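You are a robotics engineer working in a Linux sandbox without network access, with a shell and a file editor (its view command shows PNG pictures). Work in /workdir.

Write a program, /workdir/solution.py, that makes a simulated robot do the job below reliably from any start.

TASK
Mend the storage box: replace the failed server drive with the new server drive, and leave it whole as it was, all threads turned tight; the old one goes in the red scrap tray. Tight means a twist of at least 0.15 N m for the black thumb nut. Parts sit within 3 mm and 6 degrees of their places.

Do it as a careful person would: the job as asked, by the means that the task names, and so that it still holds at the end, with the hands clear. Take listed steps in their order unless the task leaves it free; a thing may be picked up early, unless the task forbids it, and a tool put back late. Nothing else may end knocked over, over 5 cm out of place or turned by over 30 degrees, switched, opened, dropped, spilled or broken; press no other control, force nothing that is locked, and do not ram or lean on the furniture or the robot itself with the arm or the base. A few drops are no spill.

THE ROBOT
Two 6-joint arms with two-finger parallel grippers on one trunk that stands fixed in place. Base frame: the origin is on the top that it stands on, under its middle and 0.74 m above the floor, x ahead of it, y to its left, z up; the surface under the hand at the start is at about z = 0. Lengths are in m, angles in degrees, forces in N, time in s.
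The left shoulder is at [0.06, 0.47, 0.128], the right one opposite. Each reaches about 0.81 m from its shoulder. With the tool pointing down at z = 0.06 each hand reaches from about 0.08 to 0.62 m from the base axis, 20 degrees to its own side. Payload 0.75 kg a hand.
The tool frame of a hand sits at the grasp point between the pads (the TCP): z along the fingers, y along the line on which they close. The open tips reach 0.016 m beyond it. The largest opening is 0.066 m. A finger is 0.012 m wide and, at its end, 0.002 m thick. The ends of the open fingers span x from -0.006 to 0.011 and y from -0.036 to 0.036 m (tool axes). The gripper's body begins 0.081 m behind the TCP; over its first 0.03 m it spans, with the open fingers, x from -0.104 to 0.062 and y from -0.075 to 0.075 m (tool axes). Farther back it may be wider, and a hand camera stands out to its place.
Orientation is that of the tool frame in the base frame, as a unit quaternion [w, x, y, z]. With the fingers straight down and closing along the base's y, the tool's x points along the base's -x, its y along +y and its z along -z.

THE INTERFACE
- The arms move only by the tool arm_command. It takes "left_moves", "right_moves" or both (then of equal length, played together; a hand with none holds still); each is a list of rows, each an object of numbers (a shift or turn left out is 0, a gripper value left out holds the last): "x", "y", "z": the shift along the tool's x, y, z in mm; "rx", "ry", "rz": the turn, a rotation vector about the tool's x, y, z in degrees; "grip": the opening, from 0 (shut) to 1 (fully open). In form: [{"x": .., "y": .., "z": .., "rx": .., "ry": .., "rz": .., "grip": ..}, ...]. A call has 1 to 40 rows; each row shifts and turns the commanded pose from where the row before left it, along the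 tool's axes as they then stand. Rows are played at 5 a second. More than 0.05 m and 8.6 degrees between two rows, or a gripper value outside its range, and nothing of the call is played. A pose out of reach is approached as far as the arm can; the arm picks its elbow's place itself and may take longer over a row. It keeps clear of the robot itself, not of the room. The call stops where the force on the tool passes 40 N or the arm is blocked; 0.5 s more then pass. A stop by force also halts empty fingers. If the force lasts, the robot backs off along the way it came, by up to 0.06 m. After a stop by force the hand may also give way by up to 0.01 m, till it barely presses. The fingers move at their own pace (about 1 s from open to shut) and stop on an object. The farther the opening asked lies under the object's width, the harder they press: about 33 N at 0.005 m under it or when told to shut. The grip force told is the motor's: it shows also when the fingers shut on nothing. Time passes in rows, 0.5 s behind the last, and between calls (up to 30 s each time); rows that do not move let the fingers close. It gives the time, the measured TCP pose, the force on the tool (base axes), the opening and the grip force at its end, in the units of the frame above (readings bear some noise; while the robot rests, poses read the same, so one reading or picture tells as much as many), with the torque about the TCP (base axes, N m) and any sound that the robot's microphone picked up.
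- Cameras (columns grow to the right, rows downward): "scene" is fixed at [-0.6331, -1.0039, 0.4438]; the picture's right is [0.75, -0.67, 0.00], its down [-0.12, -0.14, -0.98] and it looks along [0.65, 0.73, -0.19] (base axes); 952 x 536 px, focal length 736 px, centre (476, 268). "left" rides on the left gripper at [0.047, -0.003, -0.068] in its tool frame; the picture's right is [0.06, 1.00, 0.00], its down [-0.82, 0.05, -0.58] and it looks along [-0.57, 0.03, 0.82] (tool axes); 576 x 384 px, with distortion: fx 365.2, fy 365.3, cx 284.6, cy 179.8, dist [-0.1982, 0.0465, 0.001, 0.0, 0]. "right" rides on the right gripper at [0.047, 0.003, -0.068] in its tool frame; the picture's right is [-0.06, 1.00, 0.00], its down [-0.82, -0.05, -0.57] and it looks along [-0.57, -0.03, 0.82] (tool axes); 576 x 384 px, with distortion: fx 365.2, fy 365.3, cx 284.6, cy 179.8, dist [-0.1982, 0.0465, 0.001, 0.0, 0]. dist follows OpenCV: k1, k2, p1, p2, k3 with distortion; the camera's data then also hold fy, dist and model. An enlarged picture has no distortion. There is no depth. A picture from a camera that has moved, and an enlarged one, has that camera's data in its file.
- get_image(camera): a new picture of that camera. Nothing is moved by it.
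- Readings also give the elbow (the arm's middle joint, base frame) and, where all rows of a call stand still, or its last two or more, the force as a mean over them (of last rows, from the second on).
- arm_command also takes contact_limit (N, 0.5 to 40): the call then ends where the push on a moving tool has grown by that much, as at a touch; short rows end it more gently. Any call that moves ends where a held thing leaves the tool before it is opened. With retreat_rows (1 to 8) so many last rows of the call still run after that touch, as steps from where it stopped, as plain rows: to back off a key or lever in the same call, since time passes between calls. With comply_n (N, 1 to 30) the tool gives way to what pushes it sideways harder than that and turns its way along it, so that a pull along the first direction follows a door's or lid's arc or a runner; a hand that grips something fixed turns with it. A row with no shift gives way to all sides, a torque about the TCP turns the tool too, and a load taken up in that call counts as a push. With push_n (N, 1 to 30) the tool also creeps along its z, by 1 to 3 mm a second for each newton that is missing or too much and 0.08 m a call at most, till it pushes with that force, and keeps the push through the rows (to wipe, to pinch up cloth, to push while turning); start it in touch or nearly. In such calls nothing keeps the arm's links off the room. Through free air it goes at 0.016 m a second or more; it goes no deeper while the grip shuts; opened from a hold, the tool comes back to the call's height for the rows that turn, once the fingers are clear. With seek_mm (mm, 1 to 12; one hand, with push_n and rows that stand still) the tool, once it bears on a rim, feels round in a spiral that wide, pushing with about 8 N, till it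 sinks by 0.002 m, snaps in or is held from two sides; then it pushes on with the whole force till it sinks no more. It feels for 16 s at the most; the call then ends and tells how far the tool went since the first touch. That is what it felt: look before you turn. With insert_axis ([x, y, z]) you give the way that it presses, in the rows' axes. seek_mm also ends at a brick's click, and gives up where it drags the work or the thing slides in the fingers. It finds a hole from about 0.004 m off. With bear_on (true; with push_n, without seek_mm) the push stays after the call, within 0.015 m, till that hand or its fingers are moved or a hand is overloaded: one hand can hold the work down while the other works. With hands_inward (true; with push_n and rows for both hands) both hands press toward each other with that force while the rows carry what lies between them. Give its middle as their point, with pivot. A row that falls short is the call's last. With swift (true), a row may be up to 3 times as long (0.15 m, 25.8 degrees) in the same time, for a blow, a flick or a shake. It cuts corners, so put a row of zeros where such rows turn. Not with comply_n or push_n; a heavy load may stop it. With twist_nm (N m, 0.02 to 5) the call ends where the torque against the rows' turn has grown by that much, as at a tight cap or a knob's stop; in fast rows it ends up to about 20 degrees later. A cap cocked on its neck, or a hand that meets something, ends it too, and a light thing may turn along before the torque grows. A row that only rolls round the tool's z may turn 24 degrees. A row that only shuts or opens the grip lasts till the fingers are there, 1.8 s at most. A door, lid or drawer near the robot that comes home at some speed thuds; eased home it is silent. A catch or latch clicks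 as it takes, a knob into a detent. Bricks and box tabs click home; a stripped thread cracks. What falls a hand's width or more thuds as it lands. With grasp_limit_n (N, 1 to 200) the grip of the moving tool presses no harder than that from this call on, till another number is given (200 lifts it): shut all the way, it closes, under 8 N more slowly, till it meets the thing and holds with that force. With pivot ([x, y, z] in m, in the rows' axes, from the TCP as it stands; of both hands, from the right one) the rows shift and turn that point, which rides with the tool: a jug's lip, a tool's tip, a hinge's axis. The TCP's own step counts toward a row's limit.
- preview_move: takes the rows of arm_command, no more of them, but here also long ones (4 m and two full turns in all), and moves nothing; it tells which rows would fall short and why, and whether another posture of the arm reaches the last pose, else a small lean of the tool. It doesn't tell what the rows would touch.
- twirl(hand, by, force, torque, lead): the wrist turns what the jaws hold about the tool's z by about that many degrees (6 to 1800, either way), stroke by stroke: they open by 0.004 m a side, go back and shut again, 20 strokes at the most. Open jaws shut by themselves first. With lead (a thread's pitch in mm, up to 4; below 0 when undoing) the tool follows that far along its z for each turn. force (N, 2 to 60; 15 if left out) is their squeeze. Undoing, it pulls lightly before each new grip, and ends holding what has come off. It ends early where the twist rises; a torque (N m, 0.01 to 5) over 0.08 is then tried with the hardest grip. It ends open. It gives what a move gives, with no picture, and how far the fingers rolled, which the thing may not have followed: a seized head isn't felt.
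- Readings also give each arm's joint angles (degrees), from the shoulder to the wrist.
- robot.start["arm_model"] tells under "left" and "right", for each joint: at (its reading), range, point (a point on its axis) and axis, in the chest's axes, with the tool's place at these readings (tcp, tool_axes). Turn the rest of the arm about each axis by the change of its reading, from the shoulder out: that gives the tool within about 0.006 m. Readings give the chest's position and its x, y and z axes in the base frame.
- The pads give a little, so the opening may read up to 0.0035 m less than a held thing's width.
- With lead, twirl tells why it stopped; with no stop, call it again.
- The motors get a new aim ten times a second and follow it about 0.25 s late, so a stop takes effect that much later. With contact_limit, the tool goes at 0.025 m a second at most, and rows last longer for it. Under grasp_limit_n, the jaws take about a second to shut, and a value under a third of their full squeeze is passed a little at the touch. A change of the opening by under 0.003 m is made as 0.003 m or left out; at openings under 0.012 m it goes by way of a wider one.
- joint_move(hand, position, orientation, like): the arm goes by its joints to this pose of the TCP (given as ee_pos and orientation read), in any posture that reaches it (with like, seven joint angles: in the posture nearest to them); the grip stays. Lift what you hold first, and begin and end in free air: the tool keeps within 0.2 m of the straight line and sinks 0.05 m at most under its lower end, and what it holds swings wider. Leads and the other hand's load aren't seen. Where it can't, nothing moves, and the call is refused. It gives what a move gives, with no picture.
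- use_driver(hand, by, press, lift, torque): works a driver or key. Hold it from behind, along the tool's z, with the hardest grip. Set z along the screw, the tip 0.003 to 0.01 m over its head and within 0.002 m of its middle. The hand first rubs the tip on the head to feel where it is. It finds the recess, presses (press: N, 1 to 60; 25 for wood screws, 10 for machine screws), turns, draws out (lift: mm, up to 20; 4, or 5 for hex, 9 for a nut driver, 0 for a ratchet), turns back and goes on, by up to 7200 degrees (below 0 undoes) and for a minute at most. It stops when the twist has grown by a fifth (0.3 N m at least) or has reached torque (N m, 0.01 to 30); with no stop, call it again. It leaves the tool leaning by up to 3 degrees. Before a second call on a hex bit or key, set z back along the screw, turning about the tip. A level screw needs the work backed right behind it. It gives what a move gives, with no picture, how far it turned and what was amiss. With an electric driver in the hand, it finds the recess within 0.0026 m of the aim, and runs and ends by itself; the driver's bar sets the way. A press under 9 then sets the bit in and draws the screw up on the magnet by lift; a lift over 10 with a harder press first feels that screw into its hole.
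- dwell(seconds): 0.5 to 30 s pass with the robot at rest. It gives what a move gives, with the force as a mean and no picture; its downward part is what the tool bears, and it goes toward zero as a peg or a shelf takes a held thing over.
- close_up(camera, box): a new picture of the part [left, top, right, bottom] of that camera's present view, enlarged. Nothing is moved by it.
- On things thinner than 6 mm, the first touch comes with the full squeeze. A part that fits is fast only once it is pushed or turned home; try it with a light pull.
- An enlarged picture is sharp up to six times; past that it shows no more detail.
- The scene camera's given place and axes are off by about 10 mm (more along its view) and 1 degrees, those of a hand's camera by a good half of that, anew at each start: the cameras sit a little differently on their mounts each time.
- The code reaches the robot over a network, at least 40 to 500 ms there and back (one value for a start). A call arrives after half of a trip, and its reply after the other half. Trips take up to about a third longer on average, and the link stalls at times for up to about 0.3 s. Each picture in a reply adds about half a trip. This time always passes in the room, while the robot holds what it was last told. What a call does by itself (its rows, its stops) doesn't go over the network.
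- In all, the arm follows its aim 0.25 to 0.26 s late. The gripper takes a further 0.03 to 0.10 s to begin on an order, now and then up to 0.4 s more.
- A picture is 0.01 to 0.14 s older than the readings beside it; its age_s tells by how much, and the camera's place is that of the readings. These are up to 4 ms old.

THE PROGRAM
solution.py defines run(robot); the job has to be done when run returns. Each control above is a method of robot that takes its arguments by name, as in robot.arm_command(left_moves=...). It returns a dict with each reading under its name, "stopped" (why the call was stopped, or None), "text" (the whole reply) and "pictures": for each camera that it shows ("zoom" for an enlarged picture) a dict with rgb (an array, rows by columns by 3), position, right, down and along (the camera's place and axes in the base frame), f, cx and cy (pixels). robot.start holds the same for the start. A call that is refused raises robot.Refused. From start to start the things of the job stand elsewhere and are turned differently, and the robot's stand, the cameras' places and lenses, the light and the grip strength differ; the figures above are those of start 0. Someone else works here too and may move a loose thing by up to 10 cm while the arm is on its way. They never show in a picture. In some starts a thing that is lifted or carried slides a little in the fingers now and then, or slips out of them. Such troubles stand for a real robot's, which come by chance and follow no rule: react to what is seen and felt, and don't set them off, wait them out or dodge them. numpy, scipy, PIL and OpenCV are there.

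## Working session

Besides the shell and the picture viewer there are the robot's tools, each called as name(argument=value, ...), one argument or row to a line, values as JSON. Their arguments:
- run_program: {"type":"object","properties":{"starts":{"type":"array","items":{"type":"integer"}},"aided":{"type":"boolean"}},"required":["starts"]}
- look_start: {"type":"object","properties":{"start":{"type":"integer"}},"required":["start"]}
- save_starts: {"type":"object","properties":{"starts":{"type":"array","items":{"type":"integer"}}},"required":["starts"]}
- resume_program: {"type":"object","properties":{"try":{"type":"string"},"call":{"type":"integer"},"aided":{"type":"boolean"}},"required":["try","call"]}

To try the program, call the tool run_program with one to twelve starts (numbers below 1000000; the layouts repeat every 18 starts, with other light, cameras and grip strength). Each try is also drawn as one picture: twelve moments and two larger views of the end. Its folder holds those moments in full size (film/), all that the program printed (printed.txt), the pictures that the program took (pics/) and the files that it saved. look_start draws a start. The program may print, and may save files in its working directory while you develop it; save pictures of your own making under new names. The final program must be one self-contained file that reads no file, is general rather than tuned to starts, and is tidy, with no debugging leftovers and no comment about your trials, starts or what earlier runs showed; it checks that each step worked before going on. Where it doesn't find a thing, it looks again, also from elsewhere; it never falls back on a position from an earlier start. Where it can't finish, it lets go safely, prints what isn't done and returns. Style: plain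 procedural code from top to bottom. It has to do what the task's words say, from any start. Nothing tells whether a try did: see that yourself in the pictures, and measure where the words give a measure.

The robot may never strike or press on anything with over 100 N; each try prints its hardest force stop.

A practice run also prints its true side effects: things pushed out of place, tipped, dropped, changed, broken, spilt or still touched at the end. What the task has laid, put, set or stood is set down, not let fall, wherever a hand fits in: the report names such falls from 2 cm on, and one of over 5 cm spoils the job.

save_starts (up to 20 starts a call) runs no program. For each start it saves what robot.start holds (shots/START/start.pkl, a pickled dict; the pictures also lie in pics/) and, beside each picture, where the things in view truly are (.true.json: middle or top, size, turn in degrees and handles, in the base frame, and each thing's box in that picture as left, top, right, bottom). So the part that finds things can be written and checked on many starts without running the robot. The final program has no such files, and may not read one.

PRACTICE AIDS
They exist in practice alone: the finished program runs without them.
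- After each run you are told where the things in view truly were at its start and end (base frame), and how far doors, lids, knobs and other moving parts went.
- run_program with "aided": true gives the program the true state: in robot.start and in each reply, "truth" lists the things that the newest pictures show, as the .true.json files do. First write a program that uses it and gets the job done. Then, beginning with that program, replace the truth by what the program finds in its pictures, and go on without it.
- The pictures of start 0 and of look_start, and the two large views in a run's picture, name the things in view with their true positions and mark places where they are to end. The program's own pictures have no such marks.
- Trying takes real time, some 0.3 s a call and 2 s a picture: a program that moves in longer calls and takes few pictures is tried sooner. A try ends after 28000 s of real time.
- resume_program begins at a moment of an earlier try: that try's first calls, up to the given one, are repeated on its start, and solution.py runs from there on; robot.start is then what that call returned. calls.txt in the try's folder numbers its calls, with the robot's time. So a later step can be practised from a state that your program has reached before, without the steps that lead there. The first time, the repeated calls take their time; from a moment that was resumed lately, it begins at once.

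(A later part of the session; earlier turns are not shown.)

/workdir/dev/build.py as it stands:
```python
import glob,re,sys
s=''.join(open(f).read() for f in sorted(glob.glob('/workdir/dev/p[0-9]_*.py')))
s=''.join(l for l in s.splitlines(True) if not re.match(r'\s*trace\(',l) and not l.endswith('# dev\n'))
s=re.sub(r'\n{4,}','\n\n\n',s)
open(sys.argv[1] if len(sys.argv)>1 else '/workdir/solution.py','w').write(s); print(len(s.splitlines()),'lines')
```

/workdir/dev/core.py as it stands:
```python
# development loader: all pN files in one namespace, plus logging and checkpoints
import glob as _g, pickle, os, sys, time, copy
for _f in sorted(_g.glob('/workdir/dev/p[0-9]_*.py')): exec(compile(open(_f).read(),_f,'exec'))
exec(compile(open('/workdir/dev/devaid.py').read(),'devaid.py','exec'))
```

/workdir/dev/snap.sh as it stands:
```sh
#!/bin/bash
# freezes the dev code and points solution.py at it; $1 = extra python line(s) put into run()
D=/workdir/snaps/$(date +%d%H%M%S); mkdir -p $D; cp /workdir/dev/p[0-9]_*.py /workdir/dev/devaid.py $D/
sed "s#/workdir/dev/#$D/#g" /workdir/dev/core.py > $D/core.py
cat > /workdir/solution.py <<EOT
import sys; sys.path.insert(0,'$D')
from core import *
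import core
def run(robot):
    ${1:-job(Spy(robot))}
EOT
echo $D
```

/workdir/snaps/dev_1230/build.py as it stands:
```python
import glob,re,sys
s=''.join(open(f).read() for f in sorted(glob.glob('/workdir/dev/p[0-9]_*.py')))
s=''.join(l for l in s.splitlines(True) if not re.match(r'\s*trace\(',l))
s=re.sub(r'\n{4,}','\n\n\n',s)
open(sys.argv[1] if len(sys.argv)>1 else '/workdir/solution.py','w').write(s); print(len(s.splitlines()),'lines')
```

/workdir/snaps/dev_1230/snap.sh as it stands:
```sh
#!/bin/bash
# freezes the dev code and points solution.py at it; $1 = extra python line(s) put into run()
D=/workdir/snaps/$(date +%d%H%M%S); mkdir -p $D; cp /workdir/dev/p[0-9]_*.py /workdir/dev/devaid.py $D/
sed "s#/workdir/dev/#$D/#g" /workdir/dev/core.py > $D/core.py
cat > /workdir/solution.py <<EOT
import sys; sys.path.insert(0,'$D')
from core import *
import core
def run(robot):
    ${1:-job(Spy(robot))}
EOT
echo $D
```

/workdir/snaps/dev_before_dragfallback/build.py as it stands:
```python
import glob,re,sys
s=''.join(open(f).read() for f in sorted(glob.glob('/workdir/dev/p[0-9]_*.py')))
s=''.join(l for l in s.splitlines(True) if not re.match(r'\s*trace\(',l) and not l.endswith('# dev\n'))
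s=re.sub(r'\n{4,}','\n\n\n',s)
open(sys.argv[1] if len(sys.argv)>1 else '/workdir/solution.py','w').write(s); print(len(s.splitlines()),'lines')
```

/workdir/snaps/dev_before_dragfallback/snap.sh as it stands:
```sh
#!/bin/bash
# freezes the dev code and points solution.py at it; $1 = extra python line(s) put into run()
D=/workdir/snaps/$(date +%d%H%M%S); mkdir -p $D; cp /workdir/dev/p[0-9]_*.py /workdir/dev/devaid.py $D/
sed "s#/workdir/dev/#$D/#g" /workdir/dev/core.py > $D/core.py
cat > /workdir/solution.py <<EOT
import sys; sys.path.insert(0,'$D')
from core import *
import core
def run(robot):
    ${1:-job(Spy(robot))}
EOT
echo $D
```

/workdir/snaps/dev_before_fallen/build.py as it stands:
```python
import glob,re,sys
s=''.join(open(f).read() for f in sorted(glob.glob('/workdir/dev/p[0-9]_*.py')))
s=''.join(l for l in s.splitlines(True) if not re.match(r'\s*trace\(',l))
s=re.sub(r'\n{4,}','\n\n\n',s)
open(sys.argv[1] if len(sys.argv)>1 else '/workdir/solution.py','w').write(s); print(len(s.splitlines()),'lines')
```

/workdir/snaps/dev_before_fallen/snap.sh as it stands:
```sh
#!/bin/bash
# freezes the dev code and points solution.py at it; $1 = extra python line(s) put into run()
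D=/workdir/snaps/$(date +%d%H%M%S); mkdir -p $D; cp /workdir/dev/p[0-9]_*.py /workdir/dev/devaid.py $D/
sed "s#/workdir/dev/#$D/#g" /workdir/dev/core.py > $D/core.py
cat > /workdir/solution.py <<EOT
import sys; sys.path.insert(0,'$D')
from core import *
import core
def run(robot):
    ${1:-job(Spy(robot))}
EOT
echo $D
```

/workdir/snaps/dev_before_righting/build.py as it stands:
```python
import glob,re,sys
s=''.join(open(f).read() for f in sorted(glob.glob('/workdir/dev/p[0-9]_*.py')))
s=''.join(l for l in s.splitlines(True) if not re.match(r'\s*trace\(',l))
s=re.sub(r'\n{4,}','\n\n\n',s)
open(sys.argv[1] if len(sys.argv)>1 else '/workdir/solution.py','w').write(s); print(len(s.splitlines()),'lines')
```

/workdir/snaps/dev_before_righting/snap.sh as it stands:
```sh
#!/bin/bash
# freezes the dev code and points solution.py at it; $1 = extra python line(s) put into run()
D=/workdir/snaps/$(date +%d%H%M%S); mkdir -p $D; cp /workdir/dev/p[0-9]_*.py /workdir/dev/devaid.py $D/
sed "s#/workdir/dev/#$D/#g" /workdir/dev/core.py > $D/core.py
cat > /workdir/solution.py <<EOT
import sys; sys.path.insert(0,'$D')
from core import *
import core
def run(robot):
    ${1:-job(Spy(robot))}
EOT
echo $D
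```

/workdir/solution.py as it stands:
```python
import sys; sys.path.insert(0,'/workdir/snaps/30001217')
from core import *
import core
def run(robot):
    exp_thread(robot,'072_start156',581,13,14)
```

```bash
cd /workdir/dev; grep 'feel_about\|check_hold\|seat\|TRUTH' ../runs/073_start156/trace.txt | cut -c1-150; ./snap.sh "exp_thread(robot,'070_start159',424,11,14,2)"
```

```text
   = check_hold hood . -> None off seat [-393.5  363.9  -31.6   -0.6    0.7   66.7] #595
 = check_hold hood . -> None off seat [ -0.7   0.4 101.3   2.1   1.7  -0.2] #599
 = check_hold hood . -> None off seat [ 1.   0.6 13.1  0.1 -0.2  0.2] #604
 = feel_about left (185 -42 178 y113 t19) -> None [-0.2  0.3 -0.1 -0.1  0.1 -0. ] F[ 0.5 -2.  -4.6] w14.2 #607
 = check_hold hood . -> None off seat [ 0.7 -2.6  5.  -0.2 -0.3 -0. ] #610
 > confirm_seat hood . #615
  seat [-0.2 -0.1  0.3  0.   0.2  0.2]
 TRUTH step chassis[ 3  2 -1] hood[ 3  1 -1] tray[-1  2 -1] old drive[-2  2 -1] left nut[-1  6  0] right nut[5 3 0]
/workdir/snaps/30003212
```

resume_program(
  try="070_start159",
  call=424,
  aided=true,
)

```text
start 159: the program ran to its end; ended at 1097 s after 157 calls; force stops 0; side effects: none; picture: runs/074_start159/film.png
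truly, at the start (base frame, m): storage box chassis middle [0.224, -0.052, 0.079], turned -116.0 degrees; storage box hood middle [0.224, -0.052, 0.125], turned -116.0 degrees; new server drive middle [0.258, -0.245, 0.054], turned -90.0 degrees; black thumb nut middle [0.263, 0.029, 0.158], turned -116.0 degrees; black thumb nut middle [0.185, -0.133, 0.158], turned -116.0 degrees; scrap tray top [0.293, 0.245, 0.004], turned -90.0 degrees; red scrap tray middle [0.293, 0.245, 0.018], turned -90.0 degrees; leaflet middle [0.538, -0.4, 0.133], turned -104.0 degrees
truly, at the end (base frame, m): storage box chassis middle [0.224, -0.052, 0.079], turned -116.0 degrees; storage box hood middle [0.223, -0.051, 0.125], turned -116.0 degrees; black thumb nut middle [0.501, 0.381, 0.008], turned 36.0 degrees; failed server drive middle [0.293, 0.243, 0.054], turned -90.0 degrees; scrap tray top [0.294, 0.244, 0.004], turned -90.0 degrees; leaflet middle [0.538, -0.4, 0.133], turned -104.0 degrees; red scrap tray middle [0.294, 0.244, 0.018], turned -90.0 degrees
```

```bash
cd /workdir/dev; awk '/> watch/{c=1} /> let_go/{c=0} c' ../runs/074_start159/trace.txt | grep 'watch\|travel\|feel_about\|check_hold\|chassis' | cut -c1-125
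```

```text
 > watch left bar 1 #439
  = travel right (311 -202 232 y-60 t40) -> None [ 1.6 -1.2 -4.4] F[-0.3  0.1  0.6] w66.0 #440
  pic 6 l chassis 0.95 n85 e0.93 [ 0.8 -0.5 -0.1 -0.  -0.1  0. ] 
  pic 7 r chassis 0.75 n484 e0.56 [-1.   0.3 -0.4  0.3  0.1 -0.4] 
 = check_hold bar . -> None off seat [ 0.8 -1.4 65.4  0.6  1.4 -0. ] #442
  pic 8 l chassis 0.93 n137 e0.92 [ 0.4 -0.3 -0.1 -0.   0.   0.1] 
  pic 9 r chassis 0.72 n458 e0.49 [-0.6 -0.3 -0.4  0.2  0.  -0.1] 
 = check_hold bar . -> None off seat [ 1.  -0.2 42.4 -0.   0.2 -0. ] #446
  pic 10 l chassis 0.94 n135 e0.93 [ 0.2 -0.3  0.1 -0.   0.   0.1] 
  pic 11 r chassis 0.73 n464 e0.49 [-0.5 -0.4 -0.4  0.2  0.  -0.1] 
 = check_hold bar . -> None off seat [ 0.2  0.5 43.   0.2  0.3  0. ] #450
 > watch left bar 1 . #451
  = travel right (268 -308 157 y-80 t55) -> None [-0.6  2.8  1.5] F[ 3.4  0.5 -0.5] w66.0 #452
  pic 12 l chassis 0.94 n150 e0.93 [-0.1  0.1  0.2 -0.   0.   0. ] 
  pic 13 r chassis 0.74 n448 e0.58 [-1.2 -0.5 -0.2  0.3  0.2 -0.3] 
 = check_hold bar . -> None off seat [ 0.4  0.8 44.8  0.1 -0.1 -0. ] #454
  pic 14 l chassis 0.95 n133 e0.93 [-0.  -0.2 -0.1  0.   0.   0.1] 
  pic 15 r chassis 0.72 n439 e0.55 [-1.  -0.6 -0.3  0.2  0.  -0.1] 
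 = check_hold bar . -> None off seat [-0.4  0.2 42.1 -0.2  0.2 -0. ] #458
 > watch left bar 1 . #459
  = travel right (310 -202 192 y-60 t40) -> None [ 2.7 -2.2 -1.8] F[ 0.9 -0.9 -0.4] w66.0 #460
  pic 16 l chassis 0.96 n135 e0.93 [0.2 0.2 0.1 0.1 0.  0.1] 
  pic 17 r chassis 0.71 n474 e0.48 [-0.7 -0.1 -0.3  0.1  0.1  0. ] 
 = check_hold bar . -> None off seat [-0.2  0.8 41.3  0.1  0.   0. ] #462
 = feel_about left (229 -52 174 y64 t10) -> None [-0.2  1.3 -3.1  0.8  0.  -0.1] F[-4.   7.5 -3.7] w23.1 #463
  pic 18 l chassis 0.91 n143 e0.89 [ 0.4 -0.1  0.1 -0.  -0.   0.1] 
  pic 19 r chassis 0.73 n478 e0.48 [-0.4 -0.3 -0.2  0.1  0.1 -0. ] 
 = check_hold bar . -> None off seat [ 0.3  0.6 31.5 -0.1  0.3 -0. ] #466
 > watch right bridge 1 #489
  = travel left (141 91 232 y120 t40) -> None [ 1.   0.5 -7.2] F[-0.5 -3.  -0.4] w66.0 #490
  pic 28 l chassis 0.86 n340 e0.80 [-1.   0.1 -0.3 -0.1  0.1  0.1] 
 = check_hold bridge . -> None off seat [ 1.8 -2.1 42.8 -0.2  0.4 -0.3] #492
  pic 30 l chassis 0.85 n323 e0.76 [ 0.  -0.1  0.2 -0.1 -0.   0. ] 
 = check_hold bridge . -> None off seat [-0.4 -1.4 31.5 -0.1 -0.1  0.2] #496
  pic 32 l chassis 0.87 n325 e0.79 [-0.1 -0.2  0.1 -0.1 -0.   0.1] 
 = check_hold bridge . -> None off seat [-0.2 -0.1 30.7  0.3 -0.1 -0.1] #500
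 > watch right bridge 1 . #501
  = travel left (180 199 157 y100 t55) -> None [-0.  -1.8  4.2] F[-0.1  1.   2.8] w66.0 #502
  pic 34 l chassis 0.89 n288 e0.84 [ 0.1  0.4  0.  -0.   0.1  0.1] 
 = check_hold bridge . -> None off seat [ 0.6 -1.7 31.8 -0.2 -0.1  0.1] #504
  pic 36 l chassis 0.89 n288 e0.84 [ 0.2  0.4  0.  -0.   0.1  0.1] 
 = check_hold bridge . -> None off seat [ 0.6 -1.  30.9  0.1 -0.3  0.1] #508
 > watch right bridge 1 . #509
  = travel left (405 100 222 y40 t40) -> None [ 0.5 -1.7 -4.7] F[-6.4  4.6 -3.3] w66.0 #511
  pic 38 l chassis 0.78 n289 e0.74 [ 0.2 -0.6 -0.1  0.2 -0.2 -0. ] 
 = check_hold bridge . -> None off seat [-0.2 -1.1 31.7 -0.1  0.   0.1] #513
 = feel_about right (229 -53 176 y-116 t0) -> None [-0.5 -0.6 -3.8 -0.7  0.5 -0.2] F[ 1.1  0.9 -1.8] w49.1 #517
  pic 40 l chassis 0.74 n240 e0.72 [ 0.2  0.  -0.3  0.1 -0.1  0. ] 
 = check_hold bridge . -> None off seat [ 0.8 -0.5 20.4  0.  -0.4  0. ] #520
 > watch left hood 1 #541
  = travel right (310 -201 232 y-60 t40) -> None [ 2.2 -1.3 -5.9] F[ 0.  -0.8 -1. ] w66.0 #542
  pic 49 r chassis 0.41 n195 e0.37 [-0.2 -0.8  0.1  0.  -0.1 -0.3] REJECTED
 = check_hold hood . -> None off seat [ -4.    0.7 106.3  -0.2   2.4  -0. ] #544
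  pic 51 r chassis 0.61 n18 e0.51 [-0.4 -0.4 -0.1  0.   0.   0. ] 
 = check_hold hood . -> None off seat [-0.6  0.9 16.2  0.3 -0.  -0.3] #549
  pic 53 r chassis 0.60 n17 e0.50 [-0.5 -0.2  0.   0.   0.  -0.1] REJECTED
 = check_hold hood . -> None off seat [-0.4  1.2 11.4  0.4 -0.2 -0.3] #552
 > watch left hood 1 . #553
  = travel right (268 -307 157 y-80 t55) -> None [-1.1  2.1  2.8] F[-1.1  0.2  0.2] w66.0 #554
  pic 55 r chassis 0.52 n39 e0.44 [-0.1  0.1 -0.6  0.2  0.1 -0.1] REJECTED
 = check_hold hood . -> None off seat [-0.4 -0.5 14.1  0.2 -0.1 -0.5] #556
  pic 57 r chassis 0.49 n31 e0.41 [-0.3  0.6 -0.4  0.1  0.   0.1] REJECTED
 = check_hold hood . -> None off seat [ 1.2 -0.2 11.5  0.  -0.6  0. ] #562
 > watch left hood 1 . #563
  = travel right (333 -145 233 y-40 t25) -> None [ 2.1 -0.1 -3.7] F[-1.3 -1.2 -1.5] w66.0 #565
  pic 59 r chassis 0.59 n25 e0.56 [ 0.3 -1.5  0.2 -0.  -0.  -0.2] REJECTED
 = check_hold hood . -> None off seat [-1.2 -0.3 13.1 -0.2  0.3  0.2] #567
 = feel_about left (230 -49 177 y64 t30) -> None [-0.8  1.3 -7.2  0.7  0.4 -0.2] F[-1.5 -0.5 -5.3] w14.0 #570
  pic 61 r chassis 0.78 n68 e0.83 [-0.5 -2.   0.3 -0.   0.  -0.1] 
 = check_hold hood . -> None off seat [-0.6 -0.3  0.3 -0.6  0.2 -0.1] #573
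```

```bash
cd /workdir/dev; python3 build.py; cd ..; cp solution.py cand_03.py; awk 'length>120' solution.py; grep -n 'trace\|DEV\|truth\|open(\|pickle\|imwrite\|# dev' solution.py; python3 -c "
import importlib.util as u
s=u.spec_from_file_location('s','/workdir/solution.py'); m=u.module_from_spec(s); s.loader.exec_module(m); print('ok',m.run)"; head -24 solution.py; grep -n '#' solution.py | grep -v '# -----' | cut -c1-150 | sed 's/^\([0-9]*\):.*#/\1 #/' | head -70
```

```text
2403 lines
ok <function run at 0x7fd0eaa53a60>
"""Replace the failed drive of the storage box and put the box together again.

The hand cameras do all the finding. Every picture is matched against edge models of the parts, and a
Kalman filter keeps both the places of the parts and the errors of the arms' readings up to date.
Lengths are in metres and angles in degrees; small offsets are six numbers in millimetres and degrees.
"""
import itertools

import cv2
import numpy as np
from scipy.spatial.transform import Rotation

SIDE = {"left": 1, "right": -1}
OTHER = {"left": "right", "right": "left"}
UPPER_ARM, FOREARM, HAND, ELBOW_BEND = 0.30594, 0.3, 0.1998, 11.31
JOINT_LOW = np.array([-100, -95, 27, -150, 12, -171])
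JOINT_HIGH = np.array([100, 66, 165, 150, 122, 171])
ORIGIN = np.zeros(3)

S = {}  # all that the program knows during a run


class Trouble(Exception):
    """A step could not be done."""
20 # all that the program knows during a run
136 # The box's frame: x along it, to the right for one who faces its front; y to its back; z up from the table.
141 # no match is trusted further than this
142 # nor, along the line of sight, further than this share of the distance
143 # how far the rods stand from the middle, and the height at which a hole takes them
249 # the leans that the tool may take
250 # How each part is taken: the grasp point's height over its foot, the tool's turns and leans, how far off the middle
251 # it may be held at need, the opening before the grip, the width in it, and the lift that frees the part from the box.
261 # For a fallen part: where it may be pinched (a point, the turn from its y to the line between the pads, the width),
262 # the sides that it can stand on (as turns about its z), and how far it may lean when it is set on its foot.
280 # the bare rim and the ease asked of a spot, from ample to scant
281 # how far beyond the TCP the pads bear on a part
282 # the room that the old drive may take up in the tray
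284 # how far over its seat each would lie on the rods' tips
285 # the twist aimed at has a margin over the 0.15 N m asked for
478 # how much each point tells of the place along the model's x and y
510 # Its blocks: for each arm the joints' offsets, their slack, their sag and the camera's mounting;
511 # for each part a nudge of its pose, which is given relative to its owner (a part, a hand or the table).
669 # A joint only follows once its aim leads it by its dead band. For each arm the program keeps the joint
670 # readings q, the lead that the aim has at present, and the bands, which it learns on the way.
702 # for each hand and nut, the twists read while the thread ran freely
703 # where a glance has missed a part; if a good look finds it there after all, that settles it
704 # the hands that are not to try a part again
705 # the parts that have fallen, each with its width where it is pinched
1004 # the top of something tall and thin comes out too low
1007 # beside the table there is air, but nothing to stand on
1008 # an arm hides the table round its own foot
1036 # The directions in a part that may point up when it has come to rest; at 146 degrees the hood lies on its handle.
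1093 # something large that is new doesn't speak for a nut
1200 # A nut's collar adds only faint edges, so for a nut their number tells more than their share.
1451 # nearer in, it meets the arm's foot
1488 # pressed behind its middle, the part doesn't tip
1715 # what shows aside of where it was sought gets another look
1763 # it slides and turns in the plane of the pads
1766 # a long slide has to fit clearly better
2187 # to be looked over: it may be upside down
2205 # single readings are noisy
2209 # the fingers slide: grip anew
2383 # a refused call, or a picture that makes no sense, is met in the same way
```

run_program(
  starts=[200,201,202,203,204,205,206,207,208,209,210,211],
)

```text
start 200: the program ran to its end; ended at 1736 s after 768 calls; force stops 0; side effects: none; picture: runs/075_start200/film.png
truly, at the start (base frame, m): storage box chassis middle [0.211, -0.114, 0.079], turned -58.0 degrees; storage box hood middle [0.211, -0.114, 0.125], turned -58.0 degrees; new server drive middle [0.208, -0.345, 0.054], turned -90.0 degrees; black thumb nut middle [0.163, -0.038, 0.158], turned -58.0 degrees; black thumb nut middle [0.259, -0.19, 0.158], turned -58.0 degrees; scrap tray top [0.243, 0.145, 0.004], turned -90.0 degrees; leaflet middle [0.574, -0.297, 0.133], turned -111.0 degrees
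truly, at the end (base frame, m): storage box chassis middle [0.21, -0.116, 0.079], turned -57.0 degrees; storage box hood middle [0.209, -0.116, 0.125], turned -57.0 degrees; black thumb nut middle [0.161, -0.04, 0.158], turned 8.0 degrees; black thumb nut middle [0.26, -0.191, 0.159], turned -133.0 degrees; failed server drive middle [0.206, 0.123, 0.054], turned 0.0 degrees; leaflet middle [0.574, -0.297, 0.133], turned -111.0 degrees; red scrap tray middle [0.243, 0.145, 0.018], turned -90.0 degrees
Trouble: the left nut isn't where it was
The box is mended.

start 201: the program ran to its end; ended at 1698 s after 795 calls; force stops 0; side effects: none; picture: runs/075_start201/film.png
truly, at the start (base frame, m): storage box chassis middle [0.113, 0.199, 0.079], turned -82.0 degrees; storage box hood middle [0.113, 0.199, 0.125], turned -82.0 degrees; new server drive middle [0.258, -0.045, 0.054], turned -90.0 degrees; black thumb nut middle [0.1, 0.288, 0.158], turned -82.0 degrees; black thumb nut middle [0.125, 0.11, 0.158], turned -82.0 degrees; scrap tray top [0.33, 0.337, 0.004], turned -89.0 degrees; red scrap tray middle [0.33, 0.337, 0.018], turned -89.0 degrees; leaflet middle [0.461, -0.166, 0.133], turned -75.0 degrees
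truly, at the end (base frame, m): storage box chassis middle [0.113, 0.199, 0.079], turned -82.0 degrees; storage box hood middle [0.112, 0.199, 0.125], turned 98.0 degrees; black thumb nut middle [0.1, 0.288, 0.158], turned 124.0 degrees; black thumb nut middle [0.125, 0.11, 0.159], turned -144.0 degrees; failed server drive middle [0.34, 0.318, 0.054], turned -83.0 degrees; scrap tray top [0.343, 0.317, 0.004], turned -83.0 degrees; red scrap tray middle [0.343, 0.317, 0.018], turned -83.0 degrees; leaflet middle [0.461, -0.166, 0.133], turned -75.0 degrees
The box is mended.

start 202: the program ran to its end; ended at 1815 s after 826 calls; force stops 0; side effects: none; picture: runs/075_start202/film.png
truly, at the start (base frame, m): storage box chassis middle [0.222, -0.031, 0.079], turned -152.0 degrees; storage box hood middle [0.222, -0.031, 0.125], turned -152.0 degrees; new server drive middle [0.158, -0.245, 0.054], turned -90.0 degrees; black thumb nut middle [0.301, 0.01, 0.158], turned -152.0 degrees; black thumb nut middle [0.142, -0.073, 0.158], turned -152.0 degrees; red scrap tray middle [0.193, 0.245, 0.018], turned -90.0 degrees; leaflet middle [0.562, -0.26, 0.133], turned -77.0 degrees
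truly, at the end (base frame, m): storage box chassis middle [0.221, -0.029, 0.079], turned -150.0 degrees; storage box hood middle [0.221, -0.029, 0.125], turned -151.0 degrees; black thumb nut middle [0.299, 0.015, 0.158], turned -126.0 degrees; black thumb nut middle [0.143, -0.074, 0.158], turned 96.0 degrees; failed server drive middle [0.189, 0.245, 0.054], turned -90.0 degrees; red scrap tray middle [0.194, 0.244, 0.018], turned -90.0 degrees; leaflet middle [0.562, -0.26, 0.133], turned -77.0 degrees
Trouble: the old drive doesn't come free
The box is mended.

start 203: the program ran to its end; ended at 1599 s after 780 calls; force stops 2, the hardest at 40 N; side effects: none; picture: runs/075_start203/film.png
truly, at the start (base frame, m): storage box chassis middle [0.161, -0.027, 0.079], turned -82.0 degrees; storage box hood middle [0.161, -0.027, 0.125], turned -82.0 degrees; new server drive middle [0.258, -0.195, 0.054], turned -90.0 degrees; black thumb nut middle [0.148, 0.062, 0.158], turned -82.0 degrees; black thumb nut middle [0.174, -0.116, 0.158], turned -82.0 degrees; scrap tray top [0.36, 0.135, 0.004], turned -180.0 degrees; leaflet middle [0.494, -0.255, 0.133], turned -76.0 degrees; red scrap tray middle [0.36, 0.135, 0.018], turned -180.0 degrees
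truly, at the end (base frame, m): storage box chassis middle [0.162, -0.027, 0.079], turned -82.0 degrees; storage box hood middle [0.161, -0.027, 0.125], turned -82.0 degrees; black thumb nut middle [0.149, 0.062, 0.158], turned -77.0 degrees; black thumb nut middle [0.174, -0.116, 0.159], turned -146.0 degrees; failed server drive middle [0.379, 0.099, 0.054], turned 135.0 degrees; scrap tray top [0.36, 0.135, 0.004], turned -180.0 degrees; leaflet middle [0.494, -0.255, 0.133], turned -76.0 degrees
Trouble: the left arm was stopped: stopped in row 1 (left hand): the force on the tool passed its limit at 40 N (the readings are from after the stop); the commanded pose is now the measured one
The box is mended.

start 204: the program ran to its end; ended at 1718 s after 766 calls; force stops 0; side effects: none; picture: runs/075_start204/film.png
truly, at the start (base frame, m): storage box chassis middle [0.146, -0.011, 0.079], turned -74.0 degrees; storage box hood middle [0.146, -0.011, 0.125], turned -74.0 degrees; new server drive middle [0.108, -0.245, 0.054], turned -90.0 degrees; black thumb nut middle [0.121, 0.075, 0.158], turned -74.0 degrees; black thumb nut middle [0.171, -0.098, 0.158], turned -74.0 degrees; scrap tray top [0.143, 0.245, 0.004], turned -90.0 degrees; leaflet middle [0.396, -0.327, 0.133], turned -98.0 degrees; red scrap tray middle [0.143, 0.245, 0.018], turned -90.0 degrees
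truly, at the end (base frame, m): storage box chassis middle [0.146, -0.011, 0.079], turned -74.0 degrees; storage box hood middle [0.146, -0.012, 0.125], turned -74.0 degrees; black thumb nut middle [0.122, 0.075, 0.158], turned -24.0 degrees; black thumb nut middle [0.171, -0.098, 0.158], turned 155.0 degrees; failed server drive middle [0.142, 0.247, 0.054], turned -90.0 degrees; scrap tray top [0.143, 0.245, 0.004], turned -90.0 degrees; leaflet middle [0.396, -0.327, 0.133], turned -98.0 degrees; red scrap tray middle [0.143, 0.245, 0.018], turned -90.0 degrees
The box is mended.

start 205: the program ran to its end; ended at 1647 s after 779 calls; force stops 0; side effects: none; picture: runs/075_start205/film.png
truly, at the start (base frame, m): storage box chassis middle [0.182, 0.002, 0.079], turned -46.0 degrees; storage box hood middle [0.182, 0.002, 0.125], turned -46.0 degrees; new server drive middle [0.258, -0.145, 0.054], turned -90.0 degrees; black thumb nut middle [0.119, 0.067, 0.158], turned -46.0 degrees; black thumb nut middle [0.244, -0.062, 0.158], turned -46.0 degrees; scrap tray top [0.334, 0.23, 0.004], turned -98.0 degrees; red scrap tray middle [0.334, 0.23, 0.018], turned -98.0 degrees; leaflet middle [0.519, -0.181, 0.133], turned -71.0 degrees
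truly, at the end (base frame, m): storage box chassis middle [0.181, 0.001, 0.079], turned -47.0 degrees; storage box hood middle [0.18, 0.001, 0.125], turned -47.0 degrees; black thumb nut middle [0.119, 0.067, 0.158], turned -33.0 degrees; black thumb nut middle [0.242, -0.064, 0.159], turned -121.0 degrees; failed server drive middle [0.333, 0.23, 0.054], turned -98.0 degrees; scrap tray top [0.335, 0.23, 0.004], turned -98.0 degrees; red scrap tray middle [0.335, 0.23, 0.018], turned -98.0 degrees; leaflet middle [0.519, -0.181, 0.133], turned -71.0 degrees
The box is mended.

start 206: the program ran to its end; ended at 1627 s after 795 calls; force stops 0; side effects: none; picture: runs/075_start206/film.png
truly, at the start (base frame, m): storage box chassis middle [0.248, -0.067, 0.079], turned -63.0 degrees; storage box hood middle [0.248, -0.067, 0.125], turned -63.0 degrees; new server drive middle [0.258, -0.245, 0.054], turned -90.0 degrees; black thumb nut middle [0.207, 0.013, 0.158], turned -63.0 degrees; black thumb nut middle [0.289, -0.147, 0.158], turned -63.0 degrees; scrap tray top [0.293, 0.245, 0.004], turned -90.0 degrees; red scrap tray middle [0.293, 0.245, 0.018], turned -90.0 degrees; leaflet middle [0.612, -0.269, 0.133], turned -81.0 degrees
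truly, at the end (base frame, m): storage box chassis middle [0.247, -0.068, 0.079], turned -63.0 degrees; storage box hood middle [0.247, -0.068, 0.125], turned -64.0 degrees; black thumb nut middle [0.207, 0.013, 0.158], turned -25.0 degrees; black thumb nut middle [0.288, -0.148, 0.159], turned -141.0 degrees; failed server drive middle [0.297, 0.246, 0.054], turned -90.0 degrees; scrap tray top [0.293, 0.245, 0.004], turned -90.0 degrees; red scrap tray middle [0.293, 0.245, 0.018], turned -90.0 degrees
The box is mended.

start 207: the program ran to its end; ended at 1449 s after 743 calls; force stops 0; side effects: none; picture: runs/075_start207/film.png
truly, at the start (base frame, m): storage box chassis middle [0.216, -0.059, 0.079], turned -107.0 degrees; storage box hood middle [0.216, -0.059, 0.125], turned -107.0 degrees; new server drive middle [0.158, -0.295, 0.054], turned -90.0 degrees; black thumb nut middle [0.243, 0.027, 0.158], turned -107.0 degrees; black thumb nut middle [0.19, -0.145, 0.158], turned -107.0 degrees; scrap tray top [0.193, 0.195, 0.004], turned -90.0 degrees; leaflet middle [0.606, -0.254, 0.133], turned -89.0 degrees; red scrap tray middle [0.193, 0.195, 0.018], turned -90.0 degrees
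truly, at the end (base frame, m): storage box chassis middle [0.216, -0.059, 0.079], turned -107.0 degrees; storage box hood middle [0.215, -0.059, 0.125], turned -107.0 degrees; black thumb nut middle [0.242, 0.027, 0.158], turned -87.0 degrees; black thumb nut middle [0.19, -0.145, 0.159], turned -165.0 degrees; failed server drive middle [0.157, 0.174, 0.054], turned 0.0 degrees; scrap tray top [0.193, 0.195, 0.004], turned -90.0 degrees; red scrap tray middle [0.193, 0.195, 0.018], turned -90.0 degrees
Trouble: the bridge has slipped out of the fingers
The box is mended.

start 208: the program ran to its end; ended at 1417 s after 723 calls; force stops 0; side effects: none; picture: runs/075_start208/film.png
truly, at the start (base frame, m): storage box chassis middle [0.186, -0.027, 0.079], turned -88.0 degrees; storage box hood middle [0.186, -0.027, 0.125], turned -88.0 degrees; new server drive middle [0.108, -0.295, 0.054], turned -90.0 degrees; black thumb nut middle [0.182, 0.063, 0.158], turned -88.0 degrees; black thumb nut middle [0.19, -0.117, 0.158], turned -88.0 degrees; red scrap tray middle [0.143, 0.195, 0.018], turned -90.0 degrees; leaflet middle [0.316, -0.486, 0.133], turned -84.0 degrees
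truly, at the end (base frame, m): storage box chassis middle [0.186, -0.027, 0.079], turned -88.0 degrees; storage box hood middle [0.185, -0.027, 0.125], turned -88.0 degrees; black thumb nut middle [0.182, 0.063, 0.158], turned -52.0 degrees; black thumb nut middle [0.189, -0.117, 0.158], turned 153.0 degrees; failed server drive middle [0.142, 0.194, 0.054], turned -90.0 degrees; leaflet middle [0.316, -0.486, 0.133], turned -84.0 degrees; red scrap tray middle [0.143, 0.195, 0.018], turned -90.0 degrees
The box is mended.

start 209: the program ran to its end; ended at 1809 s after 750 calls; force stops 0; side effects: none; picture: runs/075_start209/film.png
truly, at the start (base frame, m): storage box chassis middle [0.153, -0.178, 0.079], turned -48.0 degrees; storage box hood middle [0.153, -0.178, 0.125], turned -48.0 degrees; new server drive middle [0.158, -0.345, 0.054], turned -90.0 degrees; black thumb nut middle [0.092, -0.112, 0.158], turned -48.0 degrees; black thumb nut middle [0.213, -0.245, 0.158], turned -48.0 degrees; scrap tray top [0.193, 0.145, 0.004], turned -90.0 degrees; leaflet middle [0.544, -0.352, 0.133], turned -104.0 degrees
truly, at the end (base frame, m): storage box chassis middle [0.149, -0.181, 0.079], turned -47.0 degrees; storage box hood middle [0.148, -0.181, 0.125], turned -47.0 degrees; black thumb nut middle [0.088, -0.115, 0.158], turned -40.0 degrees; black thumb nut middle [0.211, -0.247, 0.159], turned -104.0 degrees; failed server drive middle [0.157, 0.126, 0.054], turned 0.0 degrees; leaflet middle [0.544, -0.352, 0.133], turned -104.0 degrees; red scrap tray middle [0.193, 0.145, 0.018], turned -90.0 degrees
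The box is mended.

start 210: the program ran to its end; ended at 1707 s after 836 calls; force stops 0; side effects: none; picture: runs/075_start210/film.png
truly, at the start (base frame, m): storage box chassis middle [0.183, -0.048, 0.079], turned -67.0 degrees; storage box hood middle [0.183, -0.048, 0.125], turned -67.0 degrees; new server drive middle [0.258, -0.245, 0.054], turned -90.0 degrees; black thumb nut middle [0.148, 0.035, 0.158], turned -67.0 degrees; black thumb nut middle [0.218, -0.131, 0.158], turned -67.0 degrees; scrap tray top [0.293, 0.245, 0.004], turned -90.0 degrees; red scrap tray middle [0.293, 0.245, 0.018], turned -90.0 degrees; leaflet middle [0.509, -0.315, 0.133], turned -98.0 degrees
truly, at the end (base frame, m): storage box chassis middle [0.181, -0.048, 0.079], turned -68.0 degrees; storage box hood middle [0.18, -0.048, 0.125], turned -68.0 degrees; black thumb nut middle [0.147, 0.035, 0.158], turned -30.0 degrees; failed server drive middle [0.297, 0.244, 0.054], turned -90.0 degrees; scrap tray top [0.293, 0.245, 0.004], turned -90.0 degrees; leaflet middle [0.509, -0.315, 0.133], turned -98.0 degrees; red scrap tray middle [0.293, 0.245, 0.018], turned -90.0 degrees
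Trouble: the bridge has slipped out of the fingers
Trouble: the bridge isn't where it was
The box is mended.

start 211: the program ran to its end; ended at 1446 s after 763 calls; force stops 0; side effects: none; picture: runs/075_start211/film.png
truly, at the start (base frame, m): storage box chassis middle [0.279, -0.038, 0.079], turned -116.0 degrees; storage box hood middle [0.279, -0.038, 0.125], turned -116.0 degrees; new server drive middle [0.208, -0.195, 0.054], turned -90.0 degrees; black thumb nut middle [0.318, 0.043, 0.158], turned -116.0 degrees; black thumb nut middle [0.24, -0.119, 0.158], turned -116.0 degrees; scrap tray top [0.265, 0.187, 0.004], turned 82.0 degrees; red scrap tray middle [0.265, 0.187, 0.018], turned 82.0 degrees; leaflet middle [0.589, -0.172, 0.133], turned -86.0 degrees
truly, at the end (base frame, m): storage box chassis middle [0.279, -0.038, 0.079], turned -116.0 degrees; storage box hood middle [0.279, -0.037, 0.125], turned -116.0 degrees; black thumb nut middle [0.319, 0.043, 0.158], turned -79.0 degrees; black thumb nut middle [0.24, -0.119, 0.159], turned 162.0 degrees; failed server drive middle [0.265, 0.184, 0.054], turned -98.0 degrees; scrap tray top [0.265, 0.187, 0.004], turned 81.0 degrees; red scrap tray middle [0.265, 0.187, 0.018], turned 81.0 degrees
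The box is mended.
```

```bash
cd /workdir; cp cand_03.py safe_03.py; cat dev/t_last.py; cd dev; sed -n '/^def identify/,/^def /p' p6_find.py; sed -n '/^def alike/,/^def /p' p6_lost.py p6_find.py p2_model.py; ls ../runs/075_start201 ../runs/075_start201/film; ls ../runs/075_start201/pics | wc -l
```

```text
# last hand picture of each try of a run: t_last.py PREFIX
import sys,glob,cv2,numpy as np
ims=[]
for d in sorted(glob.glob('/workdir/runs/%s_*'%sys.argv[1])):
    fs=sorted((f for f in glob.glob(d+'/pics/*.png') if 'scene' not in f),key=lambda f:int(f.split('/')[-1].split('_')[0]))
    im=cv2.resize(cv2.imread(fs[-1]),(384,256),interpolation=cv2.INTER_AREA); cv2.putText(im,d.split('start')[-1],(5,18),0,.6,(0,255,255),2); ims.append(im)
ims+=[ims[0]*0]*(-len(ims)%4)
cv2.imwrite('/workdir/pics/a.png',np.vstack([np.hstack(ims[i:i+4]) for i in range(0,len(ims),4)]))
def identify(name, pics, feet):
    """Enter a loose part at the pose, out of those that its colours suggest, at which its edges match best."""
    if name not in S["parts"]:
        put(name, flat(9, 9, -90), FIXED)
    start = best = (40, S["x"], S["P"], S["parts"][name])
    last = where(name)
    taken = [where(n)[:3, 3] for n in S["parts"] if n != name and ("drive" in n or n in NUTS)]
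    poses = [found for foot in feet for found in search(assembly(name), pics, foot)]
    poses.sort(key=lambda found: -found[0])
    for worth, pose in poses[:5]:
        if worth < max(0.05, 0.5 * poses[0][0]) or any(np.linalg.norm(pose[:3, 3] - place) < 0.015 for place in taken):
            continue
        S["x"], S["P"] = start[1].copy(), start[2].copy()
        put(name, pose @ flat(0, 0, 180 * (pose[:3, 0] @ last[:3, 0] < 0)), [6, 6, 0.5, 0.2, 0.2, 4])
        matched = review(sorted(pics, key=lambda pic: -shown(pic, name)), name)
        if matched > best[0]:
            best = (matched, S["x"], S["P"], S["parts"][name])
    S["x"], S["P"], S["parts"][name] = best[1:]
    review(pics)
    return best is not start


def label_votes(name, side, pics):
def alike(name, A, B):
    """Whether two poses of a part look much the same; a nut is round, and all parts look the same from the back."""
    same = np.abs(A[:3, 0] @ B[:3, 0]) > 0.98 or name in NUTS
    aside = np.linalg.norm(apply(A, centre_of(name)) - apply(B, centre_of(name)))
    return same and A[:3, 2] @ B[:3, 2] > 0.98 and aside < 0.008


def in_tray(name, pose):
../runs/075_start201:
calls.txt
film
film.png
pics
printed.txt
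solution.py

../runs/075_start201/film:
00_0s.png
01_47s.png
02_118s.png
03_198s.png
04_277s.png
05_386s.png
06_597s.png
07_834s.png
08_1035s.png
09_1215s.png
10_1496s.png
11_1698s.png
428
```

View /workdir/runs/075_start201/film.png

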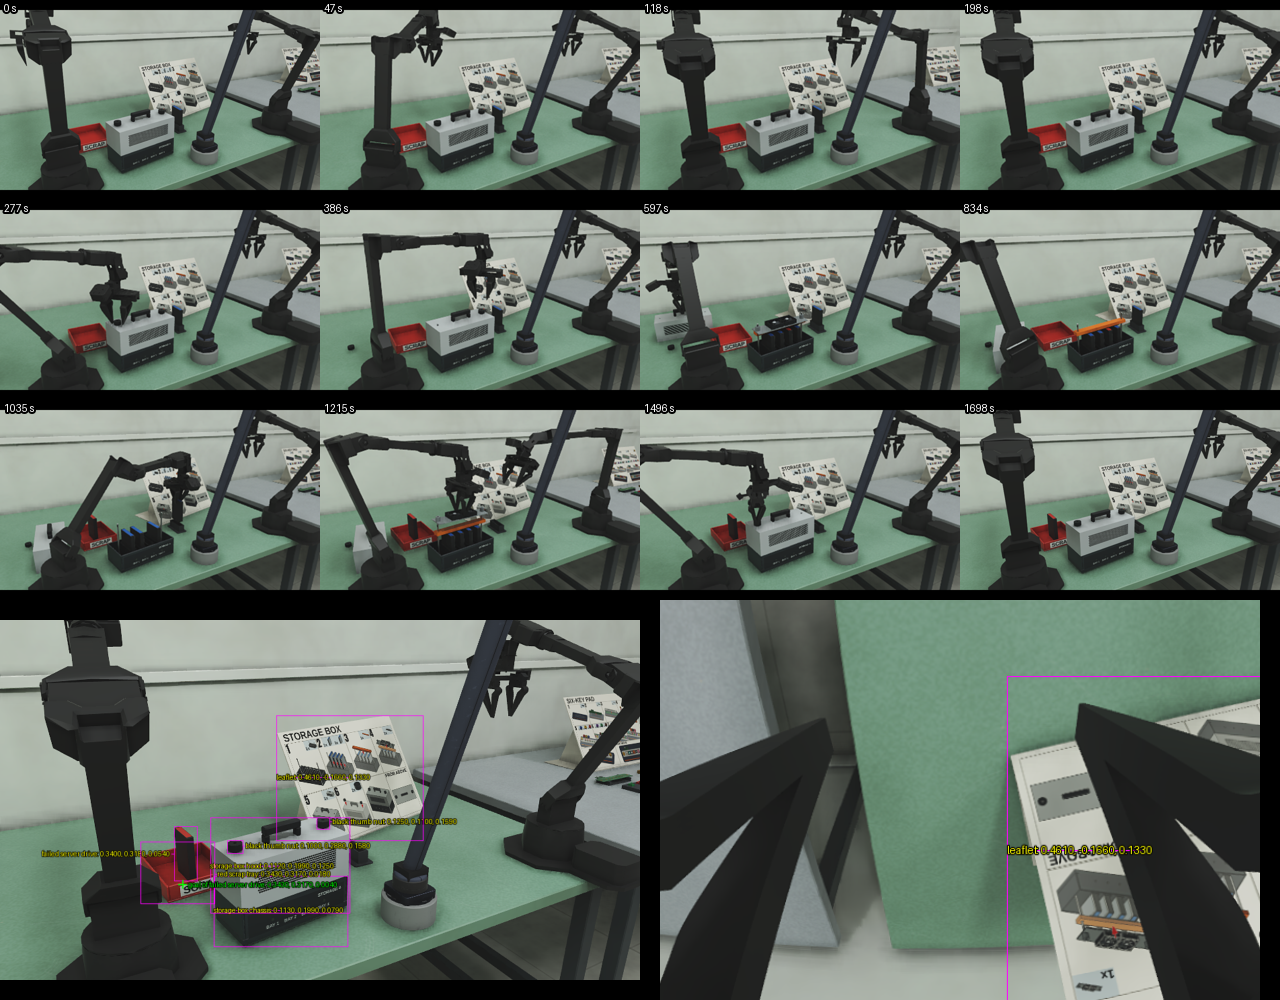

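```bash
cd /workdir/runs/075_start201; awk '$2>520 && $2<760' calls.txt | awk '{printf "%s:%s%s ",$1,int($2),($4=="get_image"?"i":"")}'; echo; ls pics | grep png | awk -F_ '$1>235 && $1<330' | tr '\n' ' '; cat /workdir/dev/sp.py
```

```text
247:521 248:522 249:525 250:525i 251:529 252:536 253:536i 254:541 255:541i 256:544 257:544i 258:546 259:548 260:549 261:549i 262:551 263:557 264:557i 265:558 266:567 267:568 268:568i 269:571 270:574 271:575 272:575i 273:579 274:579i 275:581 276:581i 277:585 278:585i 279:586 280:587i 281:591 282:591i 283:592 284:592i 285:596 286:597i 287:598 288:600 289:601i 290:603 291:608 292:608i 293:616 294:616i 295:624 296:630 297:630i 298:635 299:635i 300:640 301:640i 302:645 303:645i 304:649 305:649i 306:653 307:654i 308:658 309:658i 310:663 311:663i 312:667 313:667i 314:672 315:672i 316:676 317:677i 318:681 319:681i 320:686 321:692 322:692i 323:697 324:697i 325:702 326:702i 327:706 328:706i 329:710 330:711i 331:715 332:715i 333:720 334:720i 335:725 336:725i 337:729 338:729i 339:733 340:734i 341:738 342:738i 343:743 344:743i 345:748 346:752 
242_left.png 257_left.png 269_left.png 282_left.png 287_left.png 291_left.png 293_left.png 295_left.png 299_left.png 302_left.png 307_left.png 311_left.png 313_left.png 315_left.png 317_left.png 319_left.png 321_left.png 323_left.png 326_left.png 329_left.png # mosaic of the simulator's own pictures: sp.py RUN 682l,683r cols scale gamma
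import sys,cv2,numpy as np
run,ns,cols=sys.argv[1],sys.argv[2].split(','),int(sys.argv[3]); sc=float(sys.argv[4]) if len(sys.argv)>4 else 1; g=float(sys.argv[5]) if len(sys.argv)>5 else 1
ims=[]
for n in ns:
    im=cv2.imread('/workdir/runs/%s/pics/%03d_%s.png'%(run,int(n[:-1]),{'l':'left','r':'right','s':'scene'}[n[-1]])); im=cv2.resize(im,(576,384))
    im=cv2.resize((255*(im/255.)**g).astype(np.uint8),None,fx=sc,fy=sc,interpolation=cv2.INTER_AREA if sc<1 else cv2.INTER_CUBIC); cv2.putText(im,n,(5,18),0,.6,(0,255,255),2); ims.append(im)
ims+=[ims[0]*0]*(-len(ims)%cols)
cv2.imwrite('/workdir/pics/a.png',np.vstack([np.hstack(ims[i:i+cols]) for i in range(0,len(ims),cols)]))
```

```bash
cd /workdir/runs/075_start201; ls pics | grep png | awk -F_ '$1>255 && $1<420' | sed 's/.png//; s/_left/l/; s/_right/r/' | tr '\n' ','; grep -m2 -o '"time[^,]*' pics/295_left.json; head -c 600 pics/295_left.json; cd /workdir/dev; python3 sp.py 075_start201 282l,287l,291l,293l,295l,299l,302l,307l,311l,313l,315l,317l,319l,321l,323l,326l 4 0.75
```

```text
257l,269l,282l,287l,291l,293l,295l,299l,302l,307l,311l,313l,315l,317l,319l,321l,323l,326l,329l,332l,334l,338l,340l,342l,344l,346l,348l,350l,352l,355l,357l,359l,361l,364r,366r,368r,371r,373r,375r,377r,379r,381r,383r,385r,387r,392l,395l,397l,402l,404l,407l,412l,{"position": [0.1029, 0.2526, 0.2636], "right": [0.9689, 0.2312, -0.0879], "down": [0.2404, -0.7965, 0.5548], "along": [0.0583, -0.5587, -0.8273], "f": 365.2, "cx": 284.6, "cy": 179.8, "fy": 365.3, "dist": [-0.1982, 0.0465, 0.001, 0.0, 0], "model": "radial", "age_s": 0.033}
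```

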